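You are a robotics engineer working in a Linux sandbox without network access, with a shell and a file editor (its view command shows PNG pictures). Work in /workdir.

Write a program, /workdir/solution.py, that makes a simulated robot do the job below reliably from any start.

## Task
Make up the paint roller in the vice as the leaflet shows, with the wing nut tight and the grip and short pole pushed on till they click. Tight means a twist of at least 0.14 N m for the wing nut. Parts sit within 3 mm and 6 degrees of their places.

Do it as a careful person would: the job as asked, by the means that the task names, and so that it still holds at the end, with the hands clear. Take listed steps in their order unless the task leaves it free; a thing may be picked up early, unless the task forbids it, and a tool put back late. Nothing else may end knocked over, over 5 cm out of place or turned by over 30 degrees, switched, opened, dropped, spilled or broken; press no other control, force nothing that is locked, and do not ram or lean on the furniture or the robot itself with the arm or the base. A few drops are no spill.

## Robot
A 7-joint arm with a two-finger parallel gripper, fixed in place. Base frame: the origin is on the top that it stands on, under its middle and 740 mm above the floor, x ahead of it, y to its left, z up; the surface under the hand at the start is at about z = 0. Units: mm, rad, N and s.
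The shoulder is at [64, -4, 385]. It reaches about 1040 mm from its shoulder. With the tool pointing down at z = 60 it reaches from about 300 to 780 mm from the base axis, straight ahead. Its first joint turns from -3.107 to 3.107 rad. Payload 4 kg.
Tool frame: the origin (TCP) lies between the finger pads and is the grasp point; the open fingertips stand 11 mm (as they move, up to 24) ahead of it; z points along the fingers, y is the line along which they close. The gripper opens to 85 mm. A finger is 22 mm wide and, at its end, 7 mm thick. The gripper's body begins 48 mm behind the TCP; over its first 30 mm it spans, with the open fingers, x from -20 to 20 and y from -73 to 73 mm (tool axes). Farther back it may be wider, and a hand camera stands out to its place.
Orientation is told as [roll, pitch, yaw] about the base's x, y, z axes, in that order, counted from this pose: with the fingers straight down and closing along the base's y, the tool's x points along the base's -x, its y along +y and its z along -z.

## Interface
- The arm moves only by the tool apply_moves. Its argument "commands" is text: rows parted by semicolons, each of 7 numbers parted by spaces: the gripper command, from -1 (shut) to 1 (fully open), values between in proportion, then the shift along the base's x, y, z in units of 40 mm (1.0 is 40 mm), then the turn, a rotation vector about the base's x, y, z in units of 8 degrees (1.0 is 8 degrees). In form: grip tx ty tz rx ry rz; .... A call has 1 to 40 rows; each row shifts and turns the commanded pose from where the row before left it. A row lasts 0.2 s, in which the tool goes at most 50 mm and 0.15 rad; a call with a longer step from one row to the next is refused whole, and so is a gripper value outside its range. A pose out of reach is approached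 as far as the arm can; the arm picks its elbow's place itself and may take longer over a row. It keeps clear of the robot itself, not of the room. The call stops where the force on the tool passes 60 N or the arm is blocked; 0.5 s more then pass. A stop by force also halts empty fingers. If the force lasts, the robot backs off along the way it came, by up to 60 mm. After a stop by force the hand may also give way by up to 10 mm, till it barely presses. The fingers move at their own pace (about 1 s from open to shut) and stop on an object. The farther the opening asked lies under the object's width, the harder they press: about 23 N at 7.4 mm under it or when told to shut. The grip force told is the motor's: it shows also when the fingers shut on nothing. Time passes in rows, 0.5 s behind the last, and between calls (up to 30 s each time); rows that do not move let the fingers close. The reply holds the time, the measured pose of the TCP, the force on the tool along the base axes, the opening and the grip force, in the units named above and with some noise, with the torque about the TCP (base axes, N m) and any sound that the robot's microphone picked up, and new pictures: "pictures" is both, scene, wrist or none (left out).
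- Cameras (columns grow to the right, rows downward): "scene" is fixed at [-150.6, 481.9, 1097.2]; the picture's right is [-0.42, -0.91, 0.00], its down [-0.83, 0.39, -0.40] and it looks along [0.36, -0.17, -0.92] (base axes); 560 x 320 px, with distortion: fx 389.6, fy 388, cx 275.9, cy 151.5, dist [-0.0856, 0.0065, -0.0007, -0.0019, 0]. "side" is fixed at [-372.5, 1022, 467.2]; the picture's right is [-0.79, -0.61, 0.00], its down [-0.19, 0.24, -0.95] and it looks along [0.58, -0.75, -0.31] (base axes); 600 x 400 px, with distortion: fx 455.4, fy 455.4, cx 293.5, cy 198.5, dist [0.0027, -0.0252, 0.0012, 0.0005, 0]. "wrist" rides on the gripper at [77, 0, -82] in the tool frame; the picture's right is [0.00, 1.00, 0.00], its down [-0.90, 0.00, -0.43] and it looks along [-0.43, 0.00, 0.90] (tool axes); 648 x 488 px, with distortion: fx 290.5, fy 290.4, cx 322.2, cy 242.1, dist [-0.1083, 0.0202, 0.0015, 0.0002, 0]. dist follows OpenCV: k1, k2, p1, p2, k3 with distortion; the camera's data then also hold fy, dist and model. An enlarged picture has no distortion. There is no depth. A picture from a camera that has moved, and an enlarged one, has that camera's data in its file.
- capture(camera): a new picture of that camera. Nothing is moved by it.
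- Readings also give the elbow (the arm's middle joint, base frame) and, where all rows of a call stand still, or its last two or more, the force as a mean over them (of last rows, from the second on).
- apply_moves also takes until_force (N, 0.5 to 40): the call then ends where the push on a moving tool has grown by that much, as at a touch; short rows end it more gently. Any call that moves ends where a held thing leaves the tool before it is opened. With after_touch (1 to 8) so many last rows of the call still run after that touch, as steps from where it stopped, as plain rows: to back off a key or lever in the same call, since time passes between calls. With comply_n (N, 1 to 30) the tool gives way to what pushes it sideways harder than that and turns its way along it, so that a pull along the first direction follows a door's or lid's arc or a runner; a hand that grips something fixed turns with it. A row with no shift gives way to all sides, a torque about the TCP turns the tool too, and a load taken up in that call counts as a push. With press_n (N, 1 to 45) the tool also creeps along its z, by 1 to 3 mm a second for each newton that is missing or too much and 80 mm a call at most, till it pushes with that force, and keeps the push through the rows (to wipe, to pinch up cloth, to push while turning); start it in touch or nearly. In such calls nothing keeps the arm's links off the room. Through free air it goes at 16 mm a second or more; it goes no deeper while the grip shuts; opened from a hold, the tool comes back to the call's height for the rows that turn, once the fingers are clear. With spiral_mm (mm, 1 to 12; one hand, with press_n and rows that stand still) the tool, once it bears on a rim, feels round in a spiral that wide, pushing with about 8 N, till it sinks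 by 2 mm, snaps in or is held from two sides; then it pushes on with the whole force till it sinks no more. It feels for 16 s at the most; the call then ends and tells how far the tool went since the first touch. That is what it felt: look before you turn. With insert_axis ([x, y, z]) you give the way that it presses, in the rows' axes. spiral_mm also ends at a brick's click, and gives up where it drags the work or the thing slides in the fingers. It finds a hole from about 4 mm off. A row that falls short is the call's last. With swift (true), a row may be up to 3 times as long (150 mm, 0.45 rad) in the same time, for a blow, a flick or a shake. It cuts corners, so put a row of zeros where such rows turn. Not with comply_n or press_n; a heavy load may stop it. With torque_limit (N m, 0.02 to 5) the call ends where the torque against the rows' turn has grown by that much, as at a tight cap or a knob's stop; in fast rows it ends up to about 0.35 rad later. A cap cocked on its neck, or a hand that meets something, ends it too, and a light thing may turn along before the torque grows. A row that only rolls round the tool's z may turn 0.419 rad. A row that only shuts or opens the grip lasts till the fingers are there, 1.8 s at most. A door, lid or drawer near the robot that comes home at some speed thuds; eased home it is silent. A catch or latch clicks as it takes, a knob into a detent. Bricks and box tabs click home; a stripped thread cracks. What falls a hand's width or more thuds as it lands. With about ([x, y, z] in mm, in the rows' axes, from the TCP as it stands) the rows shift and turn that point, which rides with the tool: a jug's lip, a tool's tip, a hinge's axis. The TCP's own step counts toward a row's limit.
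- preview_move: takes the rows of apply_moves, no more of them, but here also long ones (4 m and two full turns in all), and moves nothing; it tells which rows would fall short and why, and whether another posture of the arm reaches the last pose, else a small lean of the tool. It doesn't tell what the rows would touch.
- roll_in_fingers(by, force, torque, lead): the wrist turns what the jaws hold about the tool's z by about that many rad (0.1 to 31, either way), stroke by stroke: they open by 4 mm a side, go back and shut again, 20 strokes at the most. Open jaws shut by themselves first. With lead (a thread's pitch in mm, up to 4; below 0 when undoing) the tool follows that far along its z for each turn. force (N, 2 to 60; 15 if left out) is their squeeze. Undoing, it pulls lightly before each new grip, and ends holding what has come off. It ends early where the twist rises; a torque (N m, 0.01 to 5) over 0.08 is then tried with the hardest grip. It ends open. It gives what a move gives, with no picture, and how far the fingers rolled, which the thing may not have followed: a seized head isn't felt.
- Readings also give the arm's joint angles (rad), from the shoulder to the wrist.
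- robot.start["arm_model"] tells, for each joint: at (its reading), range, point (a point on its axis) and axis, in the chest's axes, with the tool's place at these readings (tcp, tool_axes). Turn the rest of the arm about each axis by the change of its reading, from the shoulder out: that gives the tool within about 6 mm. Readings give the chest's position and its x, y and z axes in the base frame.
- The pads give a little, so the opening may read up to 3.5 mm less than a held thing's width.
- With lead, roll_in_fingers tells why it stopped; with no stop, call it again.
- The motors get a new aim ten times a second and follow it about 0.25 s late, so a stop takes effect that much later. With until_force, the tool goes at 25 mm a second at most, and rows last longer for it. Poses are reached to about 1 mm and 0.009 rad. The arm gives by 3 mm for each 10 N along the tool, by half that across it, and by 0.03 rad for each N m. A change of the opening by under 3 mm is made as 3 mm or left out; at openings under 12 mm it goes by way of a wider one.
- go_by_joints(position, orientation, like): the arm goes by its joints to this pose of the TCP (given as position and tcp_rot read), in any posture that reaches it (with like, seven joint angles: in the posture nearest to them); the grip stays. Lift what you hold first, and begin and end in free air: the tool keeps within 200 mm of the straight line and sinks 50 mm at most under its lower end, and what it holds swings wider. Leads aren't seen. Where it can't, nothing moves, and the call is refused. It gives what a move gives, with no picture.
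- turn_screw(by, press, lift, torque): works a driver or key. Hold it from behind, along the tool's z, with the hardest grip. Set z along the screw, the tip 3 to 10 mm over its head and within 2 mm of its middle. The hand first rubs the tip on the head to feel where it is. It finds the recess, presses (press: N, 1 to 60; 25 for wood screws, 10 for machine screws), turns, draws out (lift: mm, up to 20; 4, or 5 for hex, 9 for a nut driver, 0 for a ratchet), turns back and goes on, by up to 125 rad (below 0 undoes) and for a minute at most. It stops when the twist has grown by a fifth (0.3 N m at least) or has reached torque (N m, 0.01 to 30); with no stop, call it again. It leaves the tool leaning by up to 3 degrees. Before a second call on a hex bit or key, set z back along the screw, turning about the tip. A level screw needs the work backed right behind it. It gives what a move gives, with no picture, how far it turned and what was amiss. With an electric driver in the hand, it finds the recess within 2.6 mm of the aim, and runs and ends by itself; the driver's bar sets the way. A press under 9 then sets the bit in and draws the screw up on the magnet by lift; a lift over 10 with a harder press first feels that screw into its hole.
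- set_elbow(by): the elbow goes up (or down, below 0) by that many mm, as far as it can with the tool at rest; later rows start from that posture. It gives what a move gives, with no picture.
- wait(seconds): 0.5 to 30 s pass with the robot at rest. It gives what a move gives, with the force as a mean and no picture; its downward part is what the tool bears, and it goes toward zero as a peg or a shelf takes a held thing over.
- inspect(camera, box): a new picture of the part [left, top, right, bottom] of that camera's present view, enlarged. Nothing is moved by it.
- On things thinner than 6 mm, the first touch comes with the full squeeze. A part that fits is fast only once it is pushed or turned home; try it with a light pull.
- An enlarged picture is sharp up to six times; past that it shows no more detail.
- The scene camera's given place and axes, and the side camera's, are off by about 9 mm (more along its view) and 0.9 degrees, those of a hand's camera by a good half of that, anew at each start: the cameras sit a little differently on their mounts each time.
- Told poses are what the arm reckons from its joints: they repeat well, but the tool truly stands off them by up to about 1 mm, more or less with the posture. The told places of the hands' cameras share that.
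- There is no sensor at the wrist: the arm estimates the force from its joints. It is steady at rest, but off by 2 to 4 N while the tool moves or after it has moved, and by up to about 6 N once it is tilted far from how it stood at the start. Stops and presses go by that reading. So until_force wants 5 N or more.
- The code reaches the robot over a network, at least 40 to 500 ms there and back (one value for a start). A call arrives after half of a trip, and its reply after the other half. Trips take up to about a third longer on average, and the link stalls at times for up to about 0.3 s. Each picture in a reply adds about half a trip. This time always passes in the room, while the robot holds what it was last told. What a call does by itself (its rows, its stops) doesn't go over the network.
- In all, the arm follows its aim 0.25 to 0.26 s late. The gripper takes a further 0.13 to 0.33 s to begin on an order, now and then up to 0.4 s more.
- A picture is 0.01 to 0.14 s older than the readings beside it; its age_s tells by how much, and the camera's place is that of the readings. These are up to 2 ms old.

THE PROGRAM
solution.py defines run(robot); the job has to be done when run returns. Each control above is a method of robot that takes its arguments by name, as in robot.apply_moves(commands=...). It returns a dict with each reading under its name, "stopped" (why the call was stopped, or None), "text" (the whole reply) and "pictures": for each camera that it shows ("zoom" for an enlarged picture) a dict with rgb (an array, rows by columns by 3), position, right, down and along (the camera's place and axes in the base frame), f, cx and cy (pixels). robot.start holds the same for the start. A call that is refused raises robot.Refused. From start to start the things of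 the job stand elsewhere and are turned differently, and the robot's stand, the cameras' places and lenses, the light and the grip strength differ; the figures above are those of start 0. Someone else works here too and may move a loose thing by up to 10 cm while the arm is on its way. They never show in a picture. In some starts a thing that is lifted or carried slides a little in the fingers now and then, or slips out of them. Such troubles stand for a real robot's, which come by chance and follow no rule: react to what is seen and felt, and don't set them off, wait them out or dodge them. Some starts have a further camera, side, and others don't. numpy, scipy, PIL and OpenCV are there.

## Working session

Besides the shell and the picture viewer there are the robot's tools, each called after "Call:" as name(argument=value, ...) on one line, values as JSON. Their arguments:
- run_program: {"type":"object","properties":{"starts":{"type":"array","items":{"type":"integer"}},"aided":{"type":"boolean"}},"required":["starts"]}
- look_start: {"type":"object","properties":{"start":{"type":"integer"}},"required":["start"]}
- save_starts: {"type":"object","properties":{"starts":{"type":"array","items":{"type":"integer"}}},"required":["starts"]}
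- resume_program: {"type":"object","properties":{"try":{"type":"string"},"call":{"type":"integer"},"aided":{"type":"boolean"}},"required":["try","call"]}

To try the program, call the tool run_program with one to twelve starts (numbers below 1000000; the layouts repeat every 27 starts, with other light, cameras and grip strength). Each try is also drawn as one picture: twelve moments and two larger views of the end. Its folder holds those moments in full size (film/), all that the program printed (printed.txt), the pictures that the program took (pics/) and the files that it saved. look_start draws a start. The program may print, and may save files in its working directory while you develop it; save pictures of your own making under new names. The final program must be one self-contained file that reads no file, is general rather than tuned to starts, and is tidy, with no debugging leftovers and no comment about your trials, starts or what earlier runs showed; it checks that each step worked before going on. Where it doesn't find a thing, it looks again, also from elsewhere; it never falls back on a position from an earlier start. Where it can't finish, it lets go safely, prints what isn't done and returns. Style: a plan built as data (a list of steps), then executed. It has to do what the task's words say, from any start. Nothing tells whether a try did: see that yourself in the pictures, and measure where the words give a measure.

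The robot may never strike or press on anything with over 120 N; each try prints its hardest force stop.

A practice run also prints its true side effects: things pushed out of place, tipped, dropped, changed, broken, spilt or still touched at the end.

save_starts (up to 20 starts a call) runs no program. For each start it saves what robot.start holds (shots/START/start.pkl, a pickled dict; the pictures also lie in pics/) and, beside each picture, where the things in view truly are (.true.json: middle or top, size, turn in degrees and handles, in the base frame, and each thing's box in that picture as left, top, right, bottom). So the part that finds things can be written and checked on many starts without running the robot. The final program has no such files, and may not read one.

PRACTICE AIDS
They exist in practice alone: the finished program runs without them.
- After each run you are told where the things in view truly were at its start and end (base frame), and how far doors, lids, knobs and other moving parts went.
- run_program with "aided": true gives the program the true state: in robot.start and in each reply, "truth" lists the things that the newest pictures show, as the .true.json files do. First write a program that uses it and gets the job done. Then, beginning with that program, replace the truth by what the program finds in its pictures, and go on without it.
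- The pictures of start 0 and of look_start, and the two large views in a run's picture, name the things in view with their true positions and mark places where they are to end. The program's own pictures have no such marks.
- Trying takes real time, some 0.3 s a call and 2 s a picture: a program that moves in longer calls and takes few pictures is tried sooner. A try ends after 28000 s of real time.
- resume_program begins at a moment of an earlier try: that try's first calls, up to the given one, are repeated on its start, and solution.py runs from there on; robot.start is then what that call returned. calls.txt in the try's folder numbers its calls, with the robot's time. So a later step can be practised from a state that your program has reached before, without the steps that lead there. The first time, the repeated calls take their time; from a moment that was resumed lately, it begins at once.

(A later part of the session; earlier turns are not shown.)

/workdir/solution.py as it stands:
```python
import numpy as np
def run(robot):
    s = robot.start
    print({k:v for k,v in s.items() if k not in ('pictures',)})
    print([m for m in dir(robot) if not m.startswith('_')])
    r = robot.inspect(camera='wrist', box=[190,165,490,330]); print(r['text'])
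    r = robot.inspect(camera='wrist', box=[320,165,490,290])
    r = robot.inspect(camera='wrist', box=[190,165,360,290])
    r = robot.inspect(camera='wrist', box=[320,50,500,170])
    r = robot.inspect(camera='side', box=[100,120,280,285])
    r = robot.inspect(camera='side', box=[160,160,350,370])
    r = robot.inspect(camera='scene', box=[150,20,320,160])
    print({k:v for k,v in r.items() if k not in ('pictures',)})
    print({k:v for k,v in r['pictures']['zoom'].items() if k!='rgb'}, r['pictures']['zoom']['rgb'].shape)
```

View /workdir/pics/all_scene0.png

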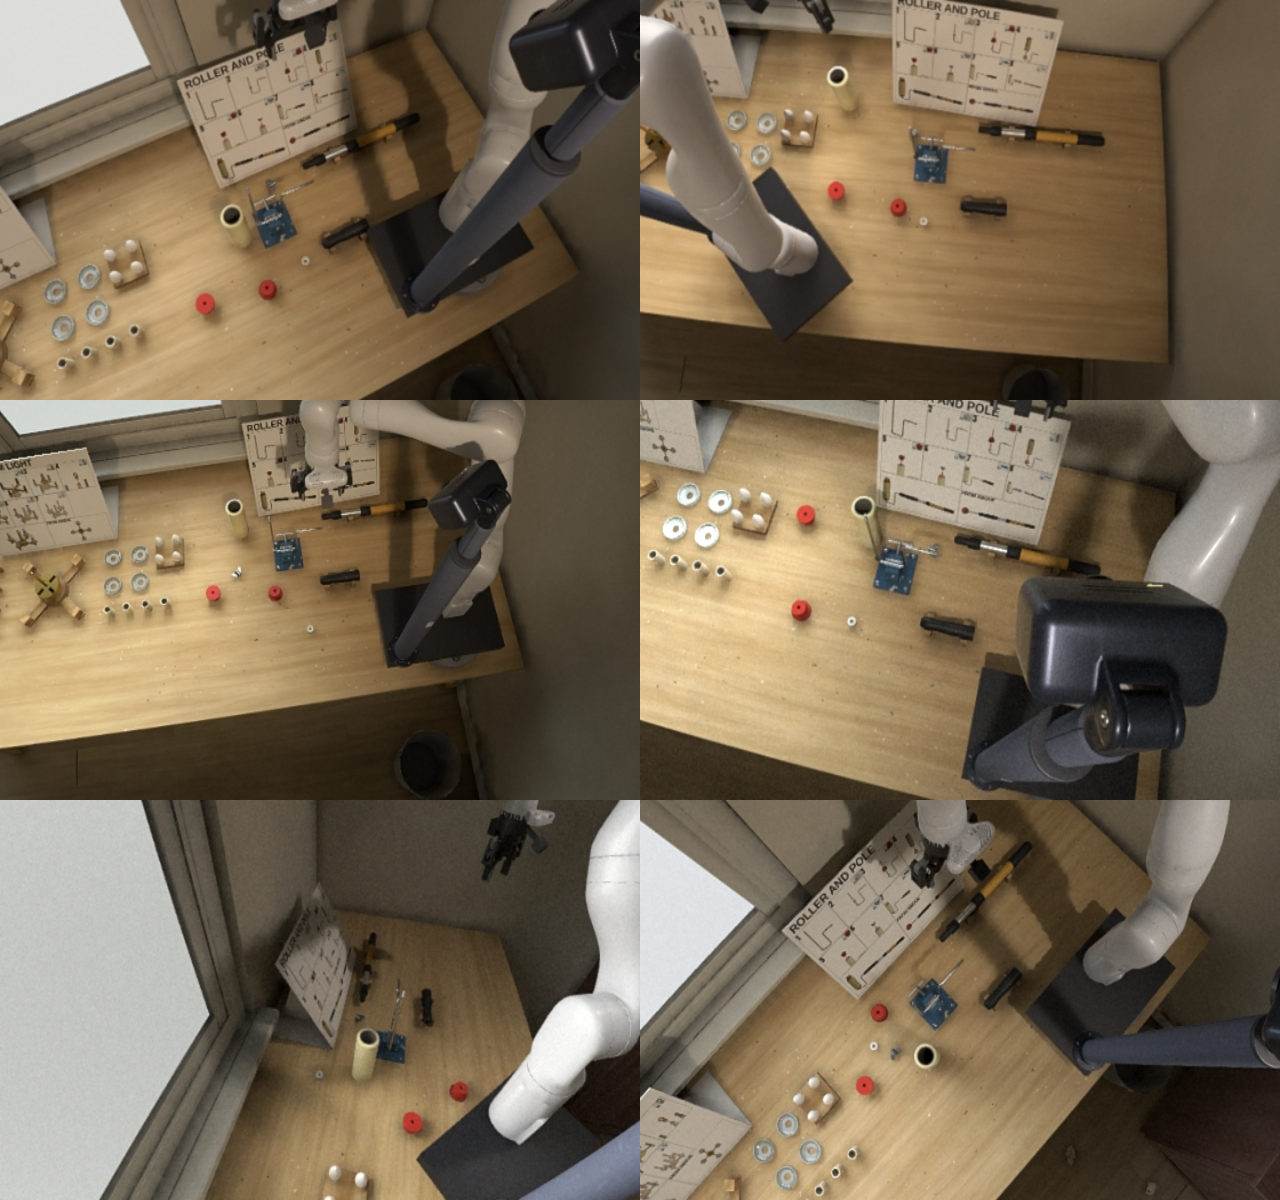

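View /workdir/pics/all_scene1.png

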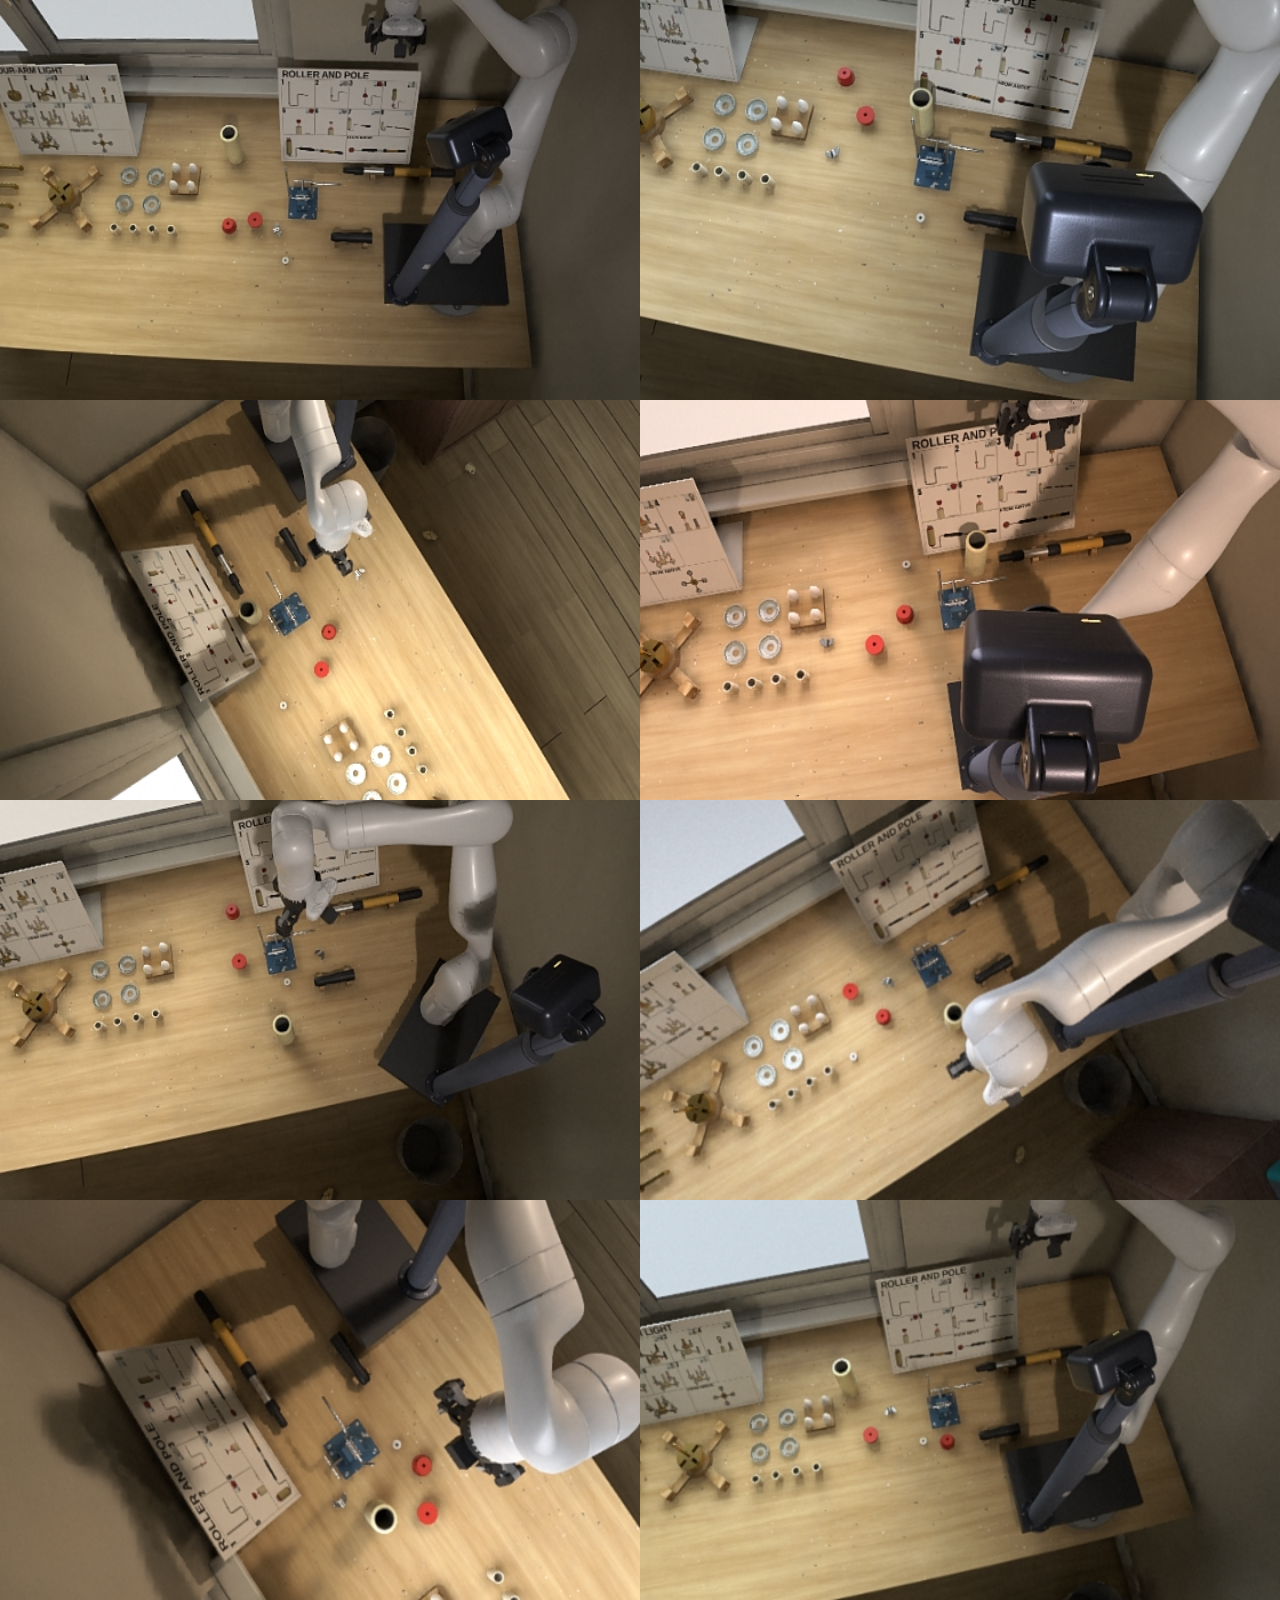

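View /workdir/pics/all_wrist0.png

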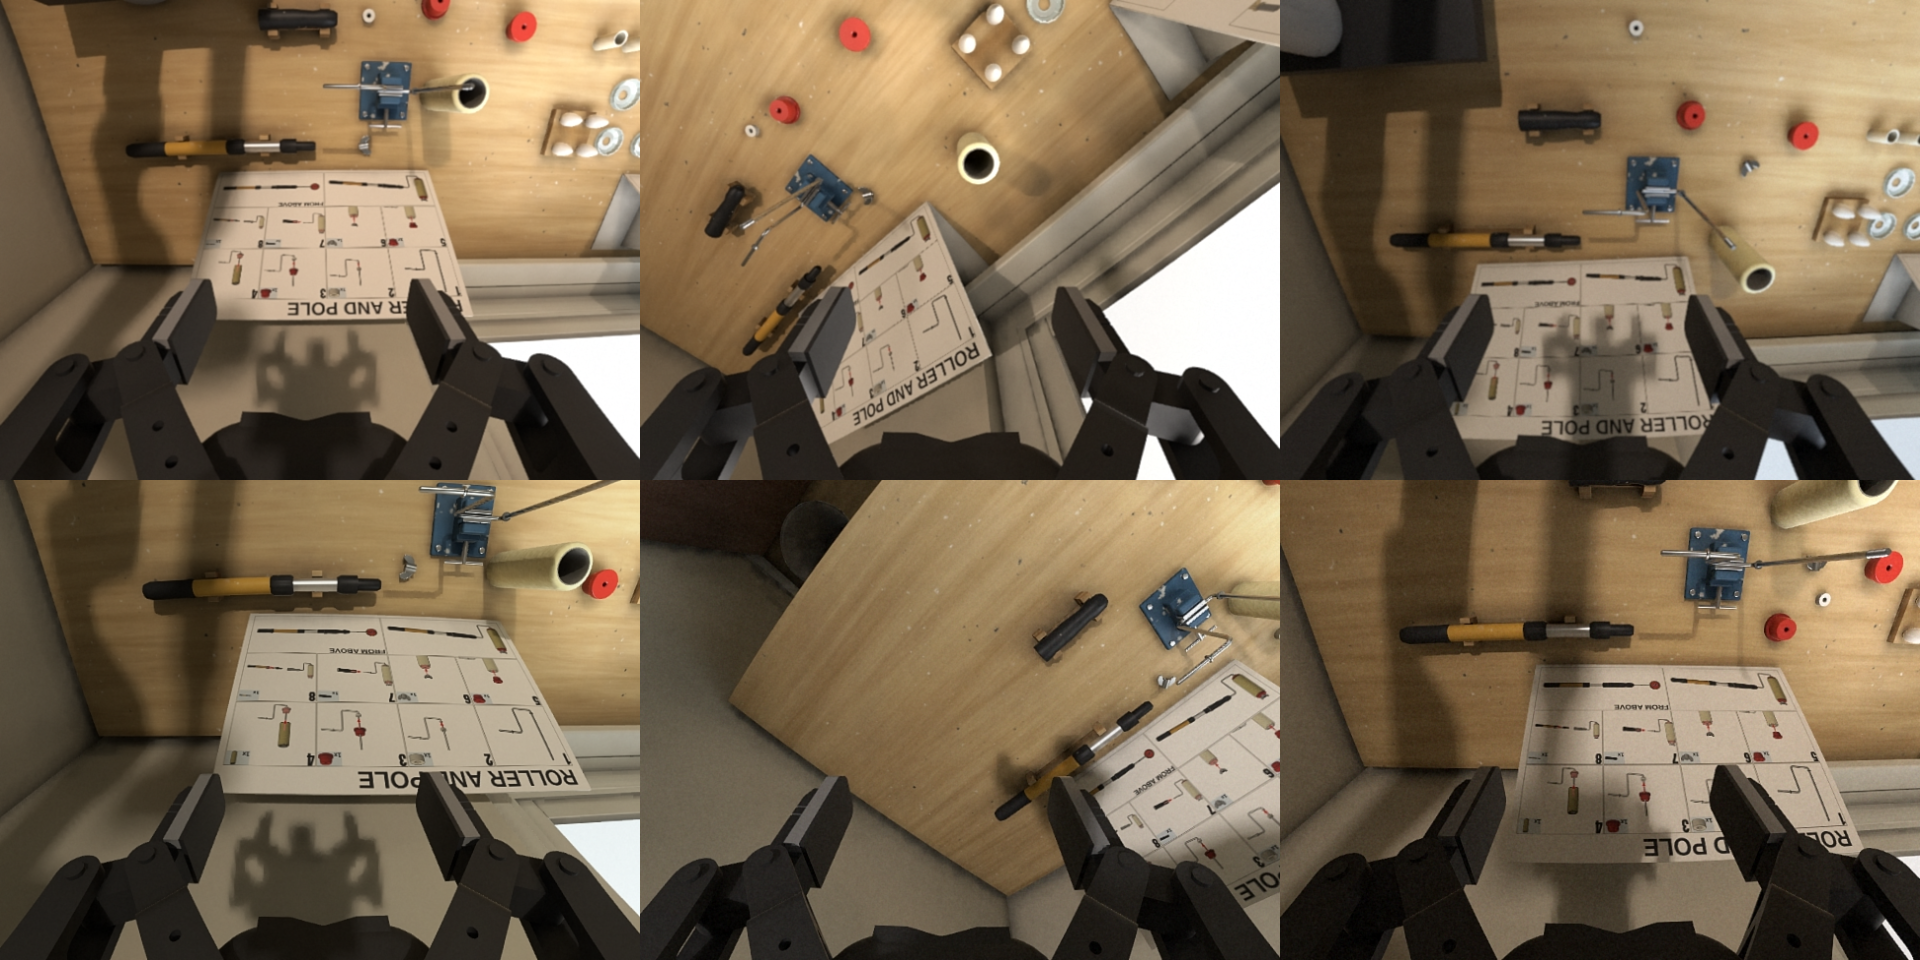

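View /workdir/pics/all_wrist1.png

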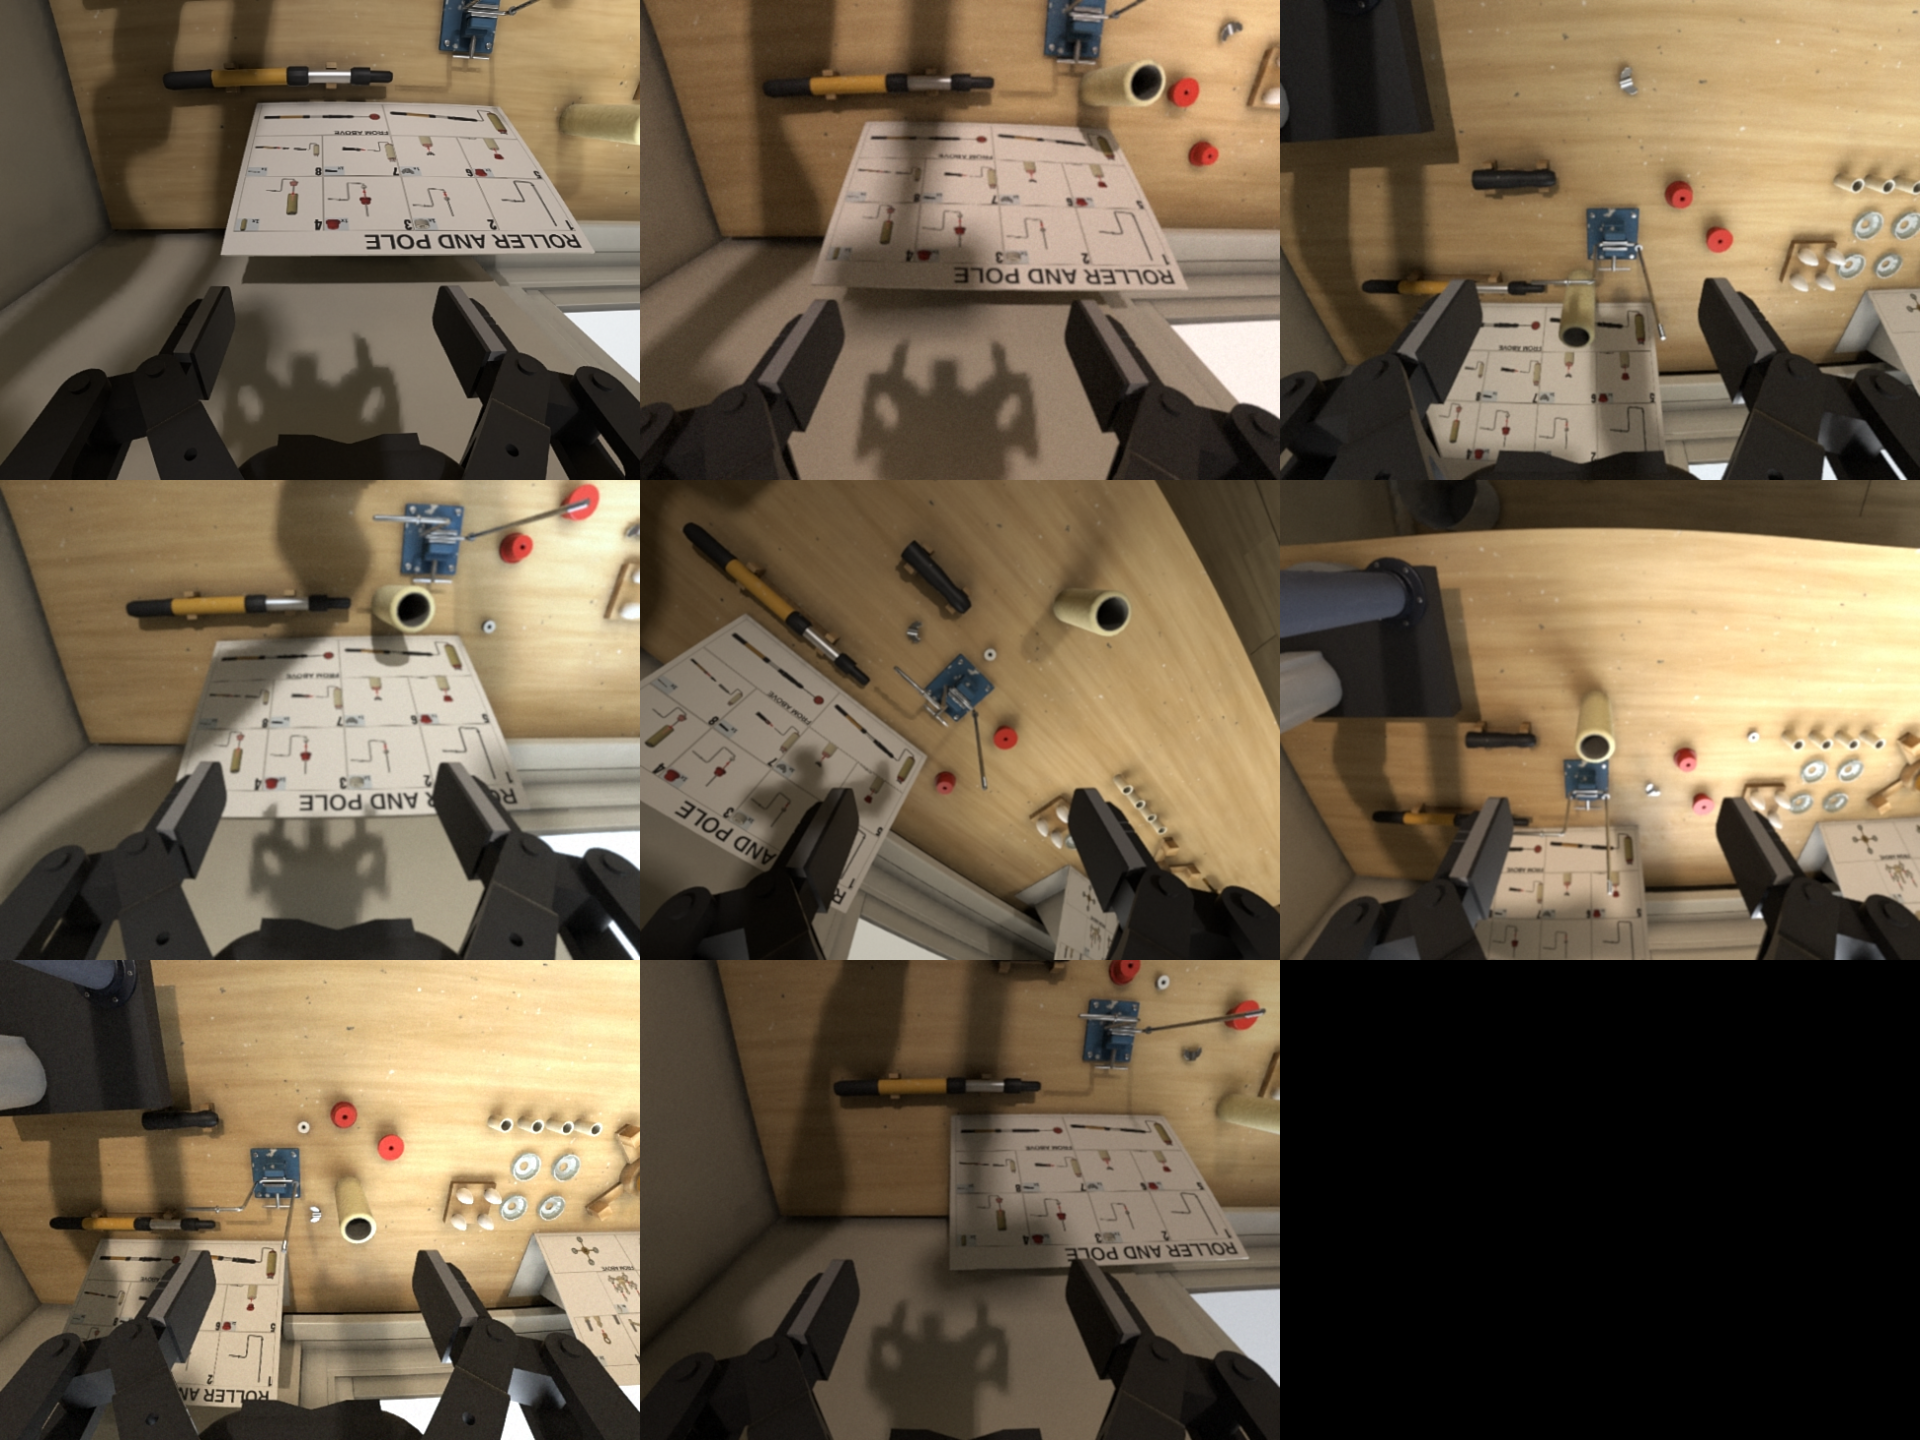

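```bash
cd /workdir; cat > chk.py <<'EOF'
import pickle, numpy as np
from scipy.spatial.transform import Rotation as Ro
np.set_printoptions(precision=3,suppress=True,linewidth=200)
R0=np.diag([-1.,1,-1])
for s in range(14):
    d=pickle.load(open(f'shots/{s}/start.pkl','rb'))
    w=d['pictures']['wrist']
    R=Ro.from_euler('xyz',d['tcp_rot']).as_matrix()@R0
    C=np.array([w['right'],w['down'],w['along']]).T
    print(s,R.T@(w['position']-d['position']),R.T@C[:,2],R.T@C[:,0],w['f'],w['fy'],w['cx'],w['cy'],w['dist'], d['pictures']['scene']['f'], d['pictures']['side']['position'])
print(d.keys(), w.keys())
for s in (0,4,9):
    d=pickle.load(open(f'shots/{s}/start.pkl','rb')); m=d['arm_model']
    # bring to zero configuration
    P=np.array(m['point']);A=np.array(m['axis']);t=np.array(m['tcp']);T=np.array(m['tool_axes']).T
    for i in range(6,-1,-1):
        Q=Ro.from_rotvec(A[i]/np.linalg.norm(A[i])*-m['at'][i]).as_matrix()
        P[i+1:]=(P[i+1:]-P[i])@Q.T+P[i];A[i+1:]=A[i+1:]@Q.T;t=Q@(t-P[i])+P[i];T=Q@T
    print(P,A,t,T,sep='\n')
EOF
python3 chk.py
```

```text
0 [ 76.799   0.654 -81.2  ] [-0.43  -0.002  0.903] [-0.002  1.     0.001] 290.5 290.4 322.2 242.1 [-0.108  0.02   0.002  0.     0.   ] 389.6 [-372.5 1022.   467.2]
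1 [ 76.462   0.29  -81.348] [-0.431  0.002  0.902] [ 0.001  1.    -0.002] 290.5 290.4 322.2 242.1 [-0.108  0.02   0.002  0.     0.   ] 365.7 [ 85.1 615.5 567.8]
2 [ 76.6   0.2 -81.2] [-0.431  0.001  0.902] [ 0.     1.    -0.001] 290.5 290.4 322.2 242.1 [-0.108  0.02   0.002  0.     0.   ] 422.2 [-492.9 1414.6  666.1]
3 [ 76.7     0.214 -81.201] [-0.43   0.002  0.903] [ 0.001  1.    -0.001] 290.5 290.4 322.2 242.1 [-0.108  0.02   0.002  0.     0.   ] 422.2 [-328.5 1407.2  719.2]
4 [ 76.438   0.238 -80.954] [-0.429  0.     0.903] [-0.001  1.    -0.   ] 290.5 290.4 322.2 242.1 [-0.108  0.02   0.002  0.     0.   ] 259.6 [120.6 740.1 403. ]
5 [ 77.4    -0.045 -81.4  ] [-0.431 -0.001  0.902] [-0.002  1.     0.   ] 290.5 290.4 322.2 242.1 [-0.108  0.02   0.002  0.     0.   ] 365.6 [-173.4 1083.3  417.9]
6 [ 76.7  -0.4 -81.1] [-0.432  0.001  0.902] [ 0.001  1.    -0.   ] 290.5 290.4 322.2 242.1 [-0.108  0.02   0.002  0.     0.   ] 422.2 [-559.3 1392.5  515.9]
7 [ 76.9    -0.377 -81.2  ] [-0.43  -0.002  0.903] [-0.     1.     0.002] 290.5 290.4 322.2 242.1 [-0.108  0.02   0.002  0.     0.   ] 422.2 [ -98.5 1138.2  435.4]
8 [ 76.4  -0.1 -81.2] [-0.431 -0.     0.902] [-0.  1.  0.] 290.5 290.4 322.2 242.1 [-0.108  0.02   0.002  0.     0.   ] 422.2 [-447.5 1059.7  441.4]
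9 [ 76.619   0.3   -81.477] [-0.43   0.002  0.903] [ 0.002  1.    -0.001] 290.5 290.4 322.2 242.1 [-0.108  0.02   0.002  0.     0.   ] 395.1 [-376.   721.9  572.5]
10 [ 76.7    -0.063 -81.3  ] [-0.43  -0.001  0.903] [-0.001  1.     0.001] 290.5 290.4 322.2 242.1 [-0.108  0.02   0.002  0.     0.   ] 422.2 [652.1 937.5 409.5]
11 [ 77.201  -0.354 -81.599] [-0.431 -0.001  0.902] [-0.001  1.     0.001] 290.5 290.4 322.2 242.1 [-0.108  0.02   0.002  0.     0.   ] 336.8 [-221.1 1149.   572.8]
12 [ 76.4   0.4 -81.2] [-0.431  0.     0.902] [0.001 1.    0.001] 290.5 290.4 322.2 242.1 [-0.108  0.02   0.002  0.     0.   ] 422.2 [-324.5  938.1  530. ]
13 [ 77.4     0.255 -81.3  ] [-0.431 -0.001  0.902] [-0.002  1.     0.001] 290.5 290.4 322.2 242.1 [-0.108  0.02   0.002  0.     0.   ] 422.2 [-378.5  960.3  426.1]
dict_keys(['stopped', 'text', 't', 'position', 'tcp_rot', 'contact_force', 'wrist_torque', 'grip_width', 'grasp_force', 'joint angles', 'elbow', 'chest position', 'chest axes', 'pictures', 'arm_model']) dict_keys(['position', 'right', 'down', 'along', 'f', 'cx', 'cy', 'fy', 'dist', 'model', 'age_s', 'rgb'])
[[  60.       0.    -128.3  ]
 [  60.049   -5.376    0.   ]
 [  59.983  -11.723  210.378]
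 [  59.993   -5.406  420.758]
 [  59.966    1.004  629.126]
 [  59.983    1.166  735.127]
 [  59.972    1.349  902.527]]
[[ 0.  0.  1.]
 [-0.  1.  0.]
 [ 0. -0. -1.]
 [ 0.  1. -0.]
 [ 0.  0. -1.]
 [-0.  1.  0.]
 [ 0.  0. -1.]]
[  59.928    1.33  1044.627]
[[-1. -0. -0.]
 [ 0. -1. -0.]
 [-0. -0.  1.]]
[[  60.       0.    -128.3  ]
 [  59.985   -5.367   -0.   ]
 [  60.003  -11.716  210.428]
 [  60.      -5.417  420.846]
 [  60.068    0.94   629.258]
 [  60.088    1.154  735.181]
 [  60.063    1.293  902.581]]
[[ 0.  0.  1.]
 [ 0.  1.  0.]
 [-0.  0. -1.]
 [-0.  1.  0.]
 [-0.  0. -1.]
 [-0.  1.  0.]
 [-0.  0. -1.]]
[  60.026    1.224 1044.681]
[[-1.  0.  0.]
 [-0. -1. -0.]
 [ 0. -0.  1.]]
[[  60.       0.    -128.3  ]
 [  59.992   -5.408    0.   ]
 [  60.032  -11.723  210.436]
 [  60.021   -5.374  420.824]
 [  60.01     1.03   629.312]
 [  59.98     1.163  735.203]
 [  59.947    1.353  902.703]]
[[ 0.  0.  1.]
 [-0.  1.  0.]
 [ 0. -0. -1.]
 [-0.  1.  0.]
 [ 0.  0. -1.]
 [ 0.  1.  0.]
 [ 0.  0. -1.]]
[  59.918    1.286 1044.703]
[[-1. -0. -0.]
 [ 0. -1. -0.]
 [-0. -0.  1.]]
```

```bash
mkdir -p /workdir/dev; cd /workdir/dev; cat > base0.py <<'EOF'
import numpy as np, cv2, pickle
from scipy.spatial.transform import Rotation as Ro
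np.set_printoptions(precision=2,suppress=True,linewidth=200)
R0=np.diag([-1.,1,-1])
def rot(v): return Ro.from_rotvec(np.asarray(v,float)).as_matrix()
def rv(R): return Ro.from_matrix(R).as_rotvec()
def ori(yaw=0,pitch=0,roll=0):
    return rot([0,0,np.radians(yaw)])@rot([0,np.radians(pitch),0])@rot([np.radians(roll),0,0])@R0
def pose(r): return np.array(r['position'],float), Ro.from_euler('xyz',r['tcp_rot']).as_matrix()@R0
class A:
    def __init__(s,robot):
        s.r=robot; s.last=robot.start; s.p,s.R=pose(s.last); s.g=1.0; s.n=0
        if s.last['grip_width']<80: s.g=-1.0
    def show(s,r,tag=''):
        s.n+=1
        print(s.n,tag,'t',r.get('t'),'p',r.get('position'),'rot',r.get('tcp_rot'),'F',r.get('contact_force'),'T',r.get('wrist_torque'),'w',r.get('grip_width'),r.get('grasp_force'),'q',r.get('joint angles'),'STOP' if r['stopped'] else '',r['stopped'] or '')
        ex=[l for l in r['text'].split('\n') if l.split(':')[0] not in ('t','position','tcp_rot','contact_force','wrist_torque','grip_width','grasp_force','joint angles','elbow','chest position','chest axes')]
        if ex: print('    ',ex)
        if 'position' in r: s.last=r
        return r
    def rows(s,p,R,step,turn,hold):
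        d=np.asarray(p,float)-s.p; w=rv(R@s.R.T)
        n=max(1,int(np.ceil(max(np.linalg.norm(d)/step,np.linalg.norm(w)/turn))))
        row='%.4f '%s.g+' '.join('%.5f'%x for x in list(d/n/40)+list(np.degrees(w)/n/8))
        return [row]*n+['%.4f 0 0 0 0 0 0'%s.g]*hold
    def go(s,p=None,R=None,g=None,step=30,turn=0.12,hold=1,tag='',**kw):
        p=s.p if p is None else np.asarray(p,float); R=s.R if R is None else R
        if g is not None: s.g=g
        rows=s.rows(p,R,step,turn,hold)
        for i in range(0,len(rows),40):
            k=dict(kw)
            if i+40<len(rows): k.pop('pictures',None)
            r=s.show(s.r.apply_moves(commands='; '.join(rows[i:i+40]),**k),tag+' go %s'%p)
            if r['stopped']: break
        if r['stopped'] or 'press_n' in kw or 'comply_n' in kw: s.p,s.R=pose(r)
        else: s.p,s.R=p,R
        return r
    def by(s,d,**kw): return s.go(s.p+np.asarray(d,float),**kw)
    def sync(s): s.p,s.R=pose(s.last)
    def joints(s,p,R,like=None):
        kw={} if like is None else {'like':[float(x) for x in like]}
        r=s.show(s.r.go_by_joints(position=[float(x) for x in p],orientation=[float(x) for x in Ro.from_matrix(R@R0).as_euler('xyz')],**kw),'joints')
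        s.p,s.R=np.asarray(p,float),R
        return r
    def zoom(s,cam,box):
        s.n+=1; return s.r.inspect(camera=cam,box=[int(x) for x in box])
    def cap(s,cam='wrist'):
        s.n+=1; return s.r.capture(camera=cam)
    def zoom_at(s,cam,P,half):
        c=s.r.start['pictures'][cam] if cam!='wrist' else s.wristcam()
        v=np.asarray(P)-c['position']; z=v@c['along']; u=c['cx']+c['f']*(v@c['right'])/z; w=c['cy']+c['f']*(v@c['down'])/z
        H,W=s.r.start['pictures'][cam]['rgb'].shape[:2]
        h=half*c['f']/z; hh=h*H/W
        return s.zoom(cam,[max(0,u-h),max(0,w-hh),min(W,u+h),min(H,w+hh)])
    def wristcam(s):
        c=dict(s.r.start['pictures']['wrist']); a=np.radians(25.5)
        c['position']=s.p+s.R@[76.7,0,-81.3]; c['along']=s.R@[-np.sin(a),0,np.cos(a)]; c['right']=s.R@[0,1,0]; c['down']=s.R@[-np.cos(a),0,-np.sin(a)]
        return c
    def view(s,P,dist,yaw,pitch=25.5,roll=0,**kw):
        R=ori(yaw,pitch,roll); a=np.radians(25.5)
        cam=np.asarray(P)-dist*R@[-np.sin(a),0,np.cos(a)]
        return s.go(cam-R@[76.7,0,-81.3],R,pictures='wrist',hold=2,**kw)
def thing(r,name,tilt=None):
    return [t for t in r['truth'] if t['name']==name and (tilt is None or t['tilt']==tilt)][0]
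EOF
cat > e1.py <<'EOF'
def run(robot):
    a=A(robot)
    a.go([330,400,400],pictures='wrist',hold=2)
    a.zoom_at('side',[330,400,520],220)
    a.go([300,420,330],ori(40),pictures='wrist',hold=2)
    a.zoom_at('side',[300,420,430],220)
    a.go([280,420,330],ori(90),pictures='wrist',hold=2)
    a.zoom_at('side',[280,420,430],220)
    a.go([280,420,330],ori(130),pictures='wrist',hold=2)
    a.zoom_at('side',[280,420,430],220)
    a.go([280,420,330],ori(53),pictures='wrist',hold=2)
    a.zoom_at('side',[280,420,430],220)
    a.go([280,420,330],ori(143),pictures='wrist',hold=2)
    a.zoom_at('side',[280,420,430],220)
    a.go([280,420,330],ori(0),pictures='wrist',hold=2)
    a.go([280,420,330],ori(0,20),pictures='wrist',hold=2)
    a.go([230,420,330],ori(0,-25),pictures='wrist',hold=2)
    a.go([230,420,330],ori(0,0,25),pictures='wrist',hold=2)
    a.go([230,420,330],ori(0,0,-25),pictures='wrist',hold=2)
    a.go([230,320,330],ori(0,0,0),pictures='wrist',hold=2)
    a.go([200,320,240],ori(0,0,0),pictures='wrist',hold=2)
    a.go([180,370,220],ori(0,-30,0),pictures='wrist',hold=2)
    a.go([160,380,200],ori(0,-55,0),pictures='wrist',hold=2)
    print(robot.preview_move(commands='1 0 0 -4 0 0 0; 1 0 -8 0 0 0 0')['text'])
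EOF
cat > mk.sh <<'EOF'
#!/bin/bash
cat "$@" > /workdir/solution.py
EOF
chmod +x mk.sh; ./mk.sh base0.py e1.py
```

```text
(no output)
```

Call:
run_program(starts=[0], aided=true)

```text
start 0: the program ran to its end; ended at 48 s after 22 calls; force stops 0; side effects: none; picture: runs/003_start0/film.png
truly, at the start (base frame, mm): spacer bush middle [139.0, 374.0, 5.0], turned 126.0 degrees; roller hub middle [117.0, 487.0, 14.0], turned 20.0 degrees; fleece sleeve middle [263.0, 502.0, 75.0], turned 23.0 degrees; roller hub middle [146.0, 638.0, 14.0], turned 127.0 degrees; wing nut middle [358.0, 379.0, 7.0], turned -168.0 degrees; roller grip middle [151.0, 258.0, 30.0], turned -177.0 degrees; short click pole middle [356.0, 105.0, 30.0], turned -180.0 degrees; leaflet middle [503.0, 301.0, 133.0], turned -89.0 degrees
truly, at the end (base frame, mm): spacer bush middle [139.0, 374.0, 5.0], turned 126.0 degrees; roller hub middle [117.0, 487.0, 14.0], turned 20.0 degrees; fleece sleeve middle [263.0, 502.0, 75.0], turned 23.0 degrees; roller hub middle [146.0, 638.0, 14.0], turned 127.0 degrees; wing nut middle [358.0, 379.0, 7.0], turned -168.0 degrees; roller grip middle [151.0, 258.0, 30.0], turned -177.0 degrees; short click pole middle [356.0, 105.0, 30.0], turned -180.0 degrees; leaflet middle [503.0, 301.0, 133.0], turned -89.0 degrees; candle bulb middle [292.0, 767.0, 32.0], turned 90.0 degrees
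  go [280. 420. 330.] t 29.1 p [278.1, 418.7, 329.5] rot [-0.159, 0.314, -0.476] F [-1.3, -0.1, 0.0] T [0.08, -0.26, -0.14] w 85.0 0.1 q [0.328, 1.052, -1.48, 1.312, 0.696, 1.599, 1.045]  
     ['mean force: [-0.77, -0.85, 0.05]', "joints allow a turn about the tool's z of: [4.887, -2.269]"]
15  go [230. 420. 330.] t 32.0 p [228.5, 418.7, 329.5] rot [0.197, -0.391, -0.494] F [-0.2, -0.8, -0.5] T [0.02, -0.02, -0.03] w 85.0 0.0 q [0.74, 0.696, -1.22, 1.724, 1.058, 1.485, 0.471]  
     ['mean force: [0.39, -0.58, -0.54]', "joints allow a turn about the tool's z of: [3.84, -2.793]"]
16  go [230. 420. 330.] t 34.6 p [228.2, 418.9, 329.5] rot [0.388, 0.185, -0.416] F [-0.5, 1.2, -4.0] T [0.16, 0.05, -0.13] w 85.0 0.1 q [0.082, 0.803, -1.627, 1.979, 1.038, 0.942, 0.611]  
     ['mean force: [-0.75, 0.58, -3.74]', "joints allow a turn about the tool's z of: [4.887, -2.618]"]
17  go [230. 420. 330.] t 37.7 p [227.8, 417.9, 329.4] rot [-0.401, -0.19, -0.416] F [-2.6, -1.1, 0.4] T [0.2, -0.35, -0.1] w 85.0 0.0 q [0.82, 0.97, -1.141, 1.134, 0.752, 1.929, 0.88]  
     ['mean force: [-2.31, -1.15, 0.53]', "joints allow a turn about the tool's z of: [5.236, -2.269]"]
18  go [230. 320. 330.] t 40.0 p [228.2, 318.3, 328.9] rot [-0.009, -0.003, -0.448] F [-0.1, 0.7, -1.6] T [0.07, -0.01, -0.16] w 85.0 0.1 q [0.159, 0.684, -1.501, 1.85, 0.707, 1.321, 0.836]  
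     ['mean force: [-0.8, -0.02, -1.57]', "joints allow a turn about the tool's z of: [4.538, -2.793]"]
19  go [200. 320. 240.] t 42.2 p [197.8, 318.4, 239.4] rot [-0.004, -0.004, -0.448] F [-0.6, -0.7, 0.1] T [0.21, -0.16, -0.08] w 85.0 0.1 q [0.309, 0.757, -1.333, 2.047, 0.862, 1.079, 0.625]  
     ['mean force: [-0.54, -0.58, 0.05]', "joints allow a turn about the tool's z of: [4.712, -2.967]"]
20  go [180. 370. 220.] t 44.7 p [177.8, 368.4, 219.3] rot [0.244, -0.469, -0.515] F [0.6, -2.3, -0.4] T [0.27, 0.12, 0.04] w 85.0 0.0 q [1.035, 0.731, -0.939, 2.051, 1.166, 1.255, 0.024]  
     ['mean force: [0.58, -2.07, -0.31]', "joints allow a turn about the tool's z of: [3.316, -3.142]"]
21  go [160. 380. 200.] t 47.0 p [157.8, 378.1, 199.4] rot [0.548, -0.829, -0.698] F [1.2, -2.6, 0.9] T [0.12, 0.32, 0.17] w 85.0 0.0 q [1.492, 0.969, -0.698, 1.97, 1.257, 1.587, -0.325]  
     ['mean force: [1.62, -2.3, 0.85]', "joints allow a turn about the tool's z of: [2.793, -3.491]"]
would fall short: row 2 (row 2: the arm would meet the robot's body; short by 226.0 mm and 0.0 rad; no clear posture reaches the last pose from here)
```

```bash
cd /workdir; cut -c1-230 runs/003_start0/printed.txt | head -24; ls runs/003_start0/pics | grep png | tr '\n' ' '; cat > dev/mont.py <<'EOF'
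import sys, cv2, numpy as np
out,n,w=sys.argv[1],int(sys.argv[2]),int(sys.argv[3])
ims=[]
for f in sys.argv[4:]:
    im=cv2.imread(f); h=int(w*0.753)
    s=min(w/im.shape[1],h/im.shape[0]); im=cv2.resize(im,None,fx=s,fy=s,interpolation=cv2.INTER_AREA if s<1 else cv2.INTER_CUBIC)
    c=np.zeros((h,w,3),np.uint8); c[:min(h,im.shape[0]),:min(w,im.shape[1])]=im[:h,:w]
    cv2.putText(c,f.split('/')[-1][:-4],(4,14),0,0.45,(0,255,255),1); ims.append(c)
while len(ims)%n: ims.append(ims[0]*0)
cv2.imwrite(out,np.vstack([np.hstack(ims[i:i+n]) for i in range(0,len(ims),n)]))
EOF
python3 dev/mont.py pics/m.png 3 500 runs/003_start0/pics/*zoom.png
```

```text
1  go [330. 400. 400.] t 2.1 p [329.9, 399.6, 399.8] rot [-0.002, 0.0, 0.002] F [-1.9, -2.0, -0.9] T [0.31, -0.33, -0.17] w 85.0 0.0 q [0.963, 0.426, -0.019, 1.333, 0.009, 1.382, 2.161]  
     ['mean force: [-1.45, -1.82, -2.17]', "joints allow a turn about the tool's z of: [6.109, -1.047]"]
3  go [300. 420. 330.] t 5.4 p [299.7, 419.7, 330.0] rot [-0.002, 0.004, 0.7] F [-0.8, -0.8, -0.6] T [0.23, -0.13, -0.2] w 85.0 0.0 q [0.939, 0.487, -0.171, 1.477, 0.087, 1.189, 2.717]  
     ['mean force: [-0.81, -0.86, -1.01]', "joints allow a turn about the tool's z of: [6.283, -1.222]"]
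5  go [280. 420. 330.] t 9.2 p [279.9, 419.3, 329.8] rot [-0.003, -0.002, 1.565] F [-0.8, -1.9, -2.3] T [0.42, -0.22, -0.14] w 85.0 0.1 q [0.457, 0.723, -1.143, 1.499, 0.668, 1.349, 3.054]  
     ['mean force: [0.0, -1.67, -1.41]', "joints allow a turn about the tool's z of: [6.283, -0.349]"]
7  go [280. 420. 330.] t 11.9 p [279.4, 418.9, 329.4] rot [-0.005, -0.002, 2.035] F [-0.6, -1.1, -2.4] T [0.19, -0.11, -0.22] w 85.0 0.0 q [0.503, 1.335, -2.047, 1.504, 1.344, 2.049, 3.058]  
     ['out of reach, approached as far as the arm can: row 5 (row 5: joint 6, 7 at its end (1 is at the shoulder); short by 1.0 mm and 0.105 rad)', "joints allow a turn about the tool's z of: [6.283, 0.0]"]
9  go [280. 420. 330.] t 16.4 p [278.8, 418.8, 330.2] rot [-0.005, -0.001, 0.696] F [-1.1, 0.1, -0.1] T [0.0, -0.14, -0.11] w 85.0 0.1 q [0.403, 1.025, -1.618, 1.496, 1.03, 1.655, 1.904]  
     ['mean force: [-1.03, 0.24, -0.27]', "joints allow a turn about the tool's z of: [5.76, -1.222]"]
11  go [280. 420. 330.] t 20.8 p [277.9, 417.8, 329.2] rot [-0.001, 0.0, 2.042] F [0.9, 0.5, -0.6] T [-0.01, -0.05, -0.12] w 85.0 0.0 q [0.504, 1.339, -2.053, 1.51, 1.344, 2.053, 3.058]  
     ['out of reach, approached as far as the arm can: row 13 (row 13: joint 6, 7 at its end (1 is at the shoulder); short by 1.0 mm and 0.105 rad)', "joints allow a turn about the tool's z of: [6.283, 0.0]"]
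13  go [280. 420. 330.] t 27.0 p [278.3, 418.1, 329.4] rot [-0.007, 0.0, -0.451] F [-2.5, -3.2, 0.1] T [0.56, -0.37, -0.16] w 85.0 0.0 q [0.405, 0.881, -1.408, 1.494, 0.864, 1.501, 0.88]  
     ['mean force: [-2.56, -3.13, 0.16]', "joints allow a turn about the tool's z of: [4.538, -2.443]"]
14  go [280. 420. 330.] t 29.1 p [278.1, 418.7, 329.5] rot [-0.159, 0.314, -0.476] F [-1.3, -0.1, 0.0] T [0.08, -0.26, -0.14] w 85.0 0.1 q [0.328, 1.052, -1.48, 1.312, 0.696, 1.599, 1.045]  
     ['mean force: [-0.77, -0.85, 0.05]', "joints allow a turn about the tool's z of: [4.887, -2.269]"]
15  go [230. 420. 330.] t 32.0 p [228.5, 418.7, 329.5] rot [0.197, -0.391, -0.494] F [-0.2, -0.8, -0.5] T [0.02, -0.02, -0.03] w 85.0 0.0 q [0.74, 0.696, -1.22, 1.724, 1.058, 1.485, 0.471]  
     ['mean force: [0.39, -0.58, -0.54]', "joints allow a turn about the tool's z of: [3.84, -2.793]"]
16  go [230. 420. 330.] t 34.6 p [228.2, 418.9, 329.5] rot [0.388, 0.185, -0.416] F [-0.5, 1.2, -4.0] T [0.16, 0.05, -0.13] w 85.0 0.1 q [0.082, 0.803, -1.627, 1.979, 1.038, 0.942, 0.611]  
     ['mean force: [-0.75, 0.58, -3.74]', "joints allow a turn about the tool's z of: [4.887, -2.618]"]
17  go [230. 420. 330.] t 37.7 p [227.8, 417.9, 329.4] rot [-0.401, -0.19, -0.416] F [-2.6, -1.1, 0.4] T [0.2, -0.35, -0.1] w 85.0 0.0 q [0.82, 0.97, -1.141, 1.134, 0.752, 1.929, 0.88]  
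     ['mean force: [-2.31, -1.15, 0.53]', "joints allow a turn about the tool's z of: [5.236, -2.269]"]
18  go [230. 320. 330.] t 40.0 p [228.2, 318.3, 328.9] rot [-0.009, -0.003, -0.448] F [-0.1, 0.7, -1.6] T [0.07, -0.01, -0.16] w 85.0 0.1 q [0.159, 0.684, -1.501, 1.85, 0.707, 1.321, 0.836]  
     ['mean force: [-0.8, -0.02, -1.57]', "joints allow a turn about the tool's z of: [4.538, -2.793]"]
000_scene.png 000_side.png 000_wrist.png 001_wrist.png 002_zoom.png 003_wrist.png 005_zoom.png 006_wrist.png 007_zoom.png 008_wrist.png 010_zoom.png 011_wrist.png 012_zoom.png 014_wrist.png 015_zoom.png 016_wrist.png 018_wrist.png 019_wrist.png 020_wrist.png 022_wrist.png 023_wrist.png 025_wrist.png 026_wrist.png 027_wrist.png 
```

View /workdir/pics/m.png

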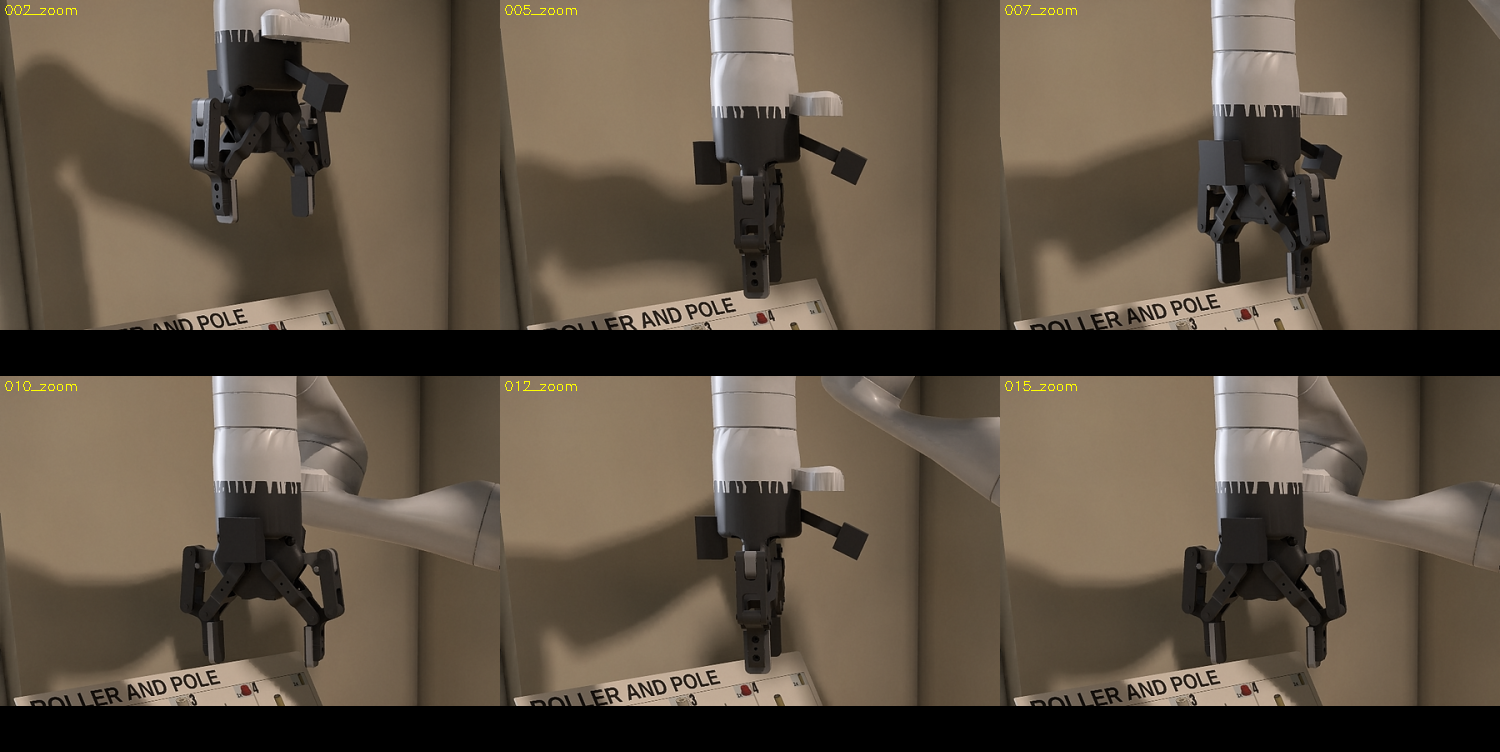

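```bash
cd /workdir; python3 dev/mont.py pics/m.png 3 520 runs/003_start0/pics/0{03,06,16,19,22,23,25,26,27}_wrist.png
```

```text
(no output)
```

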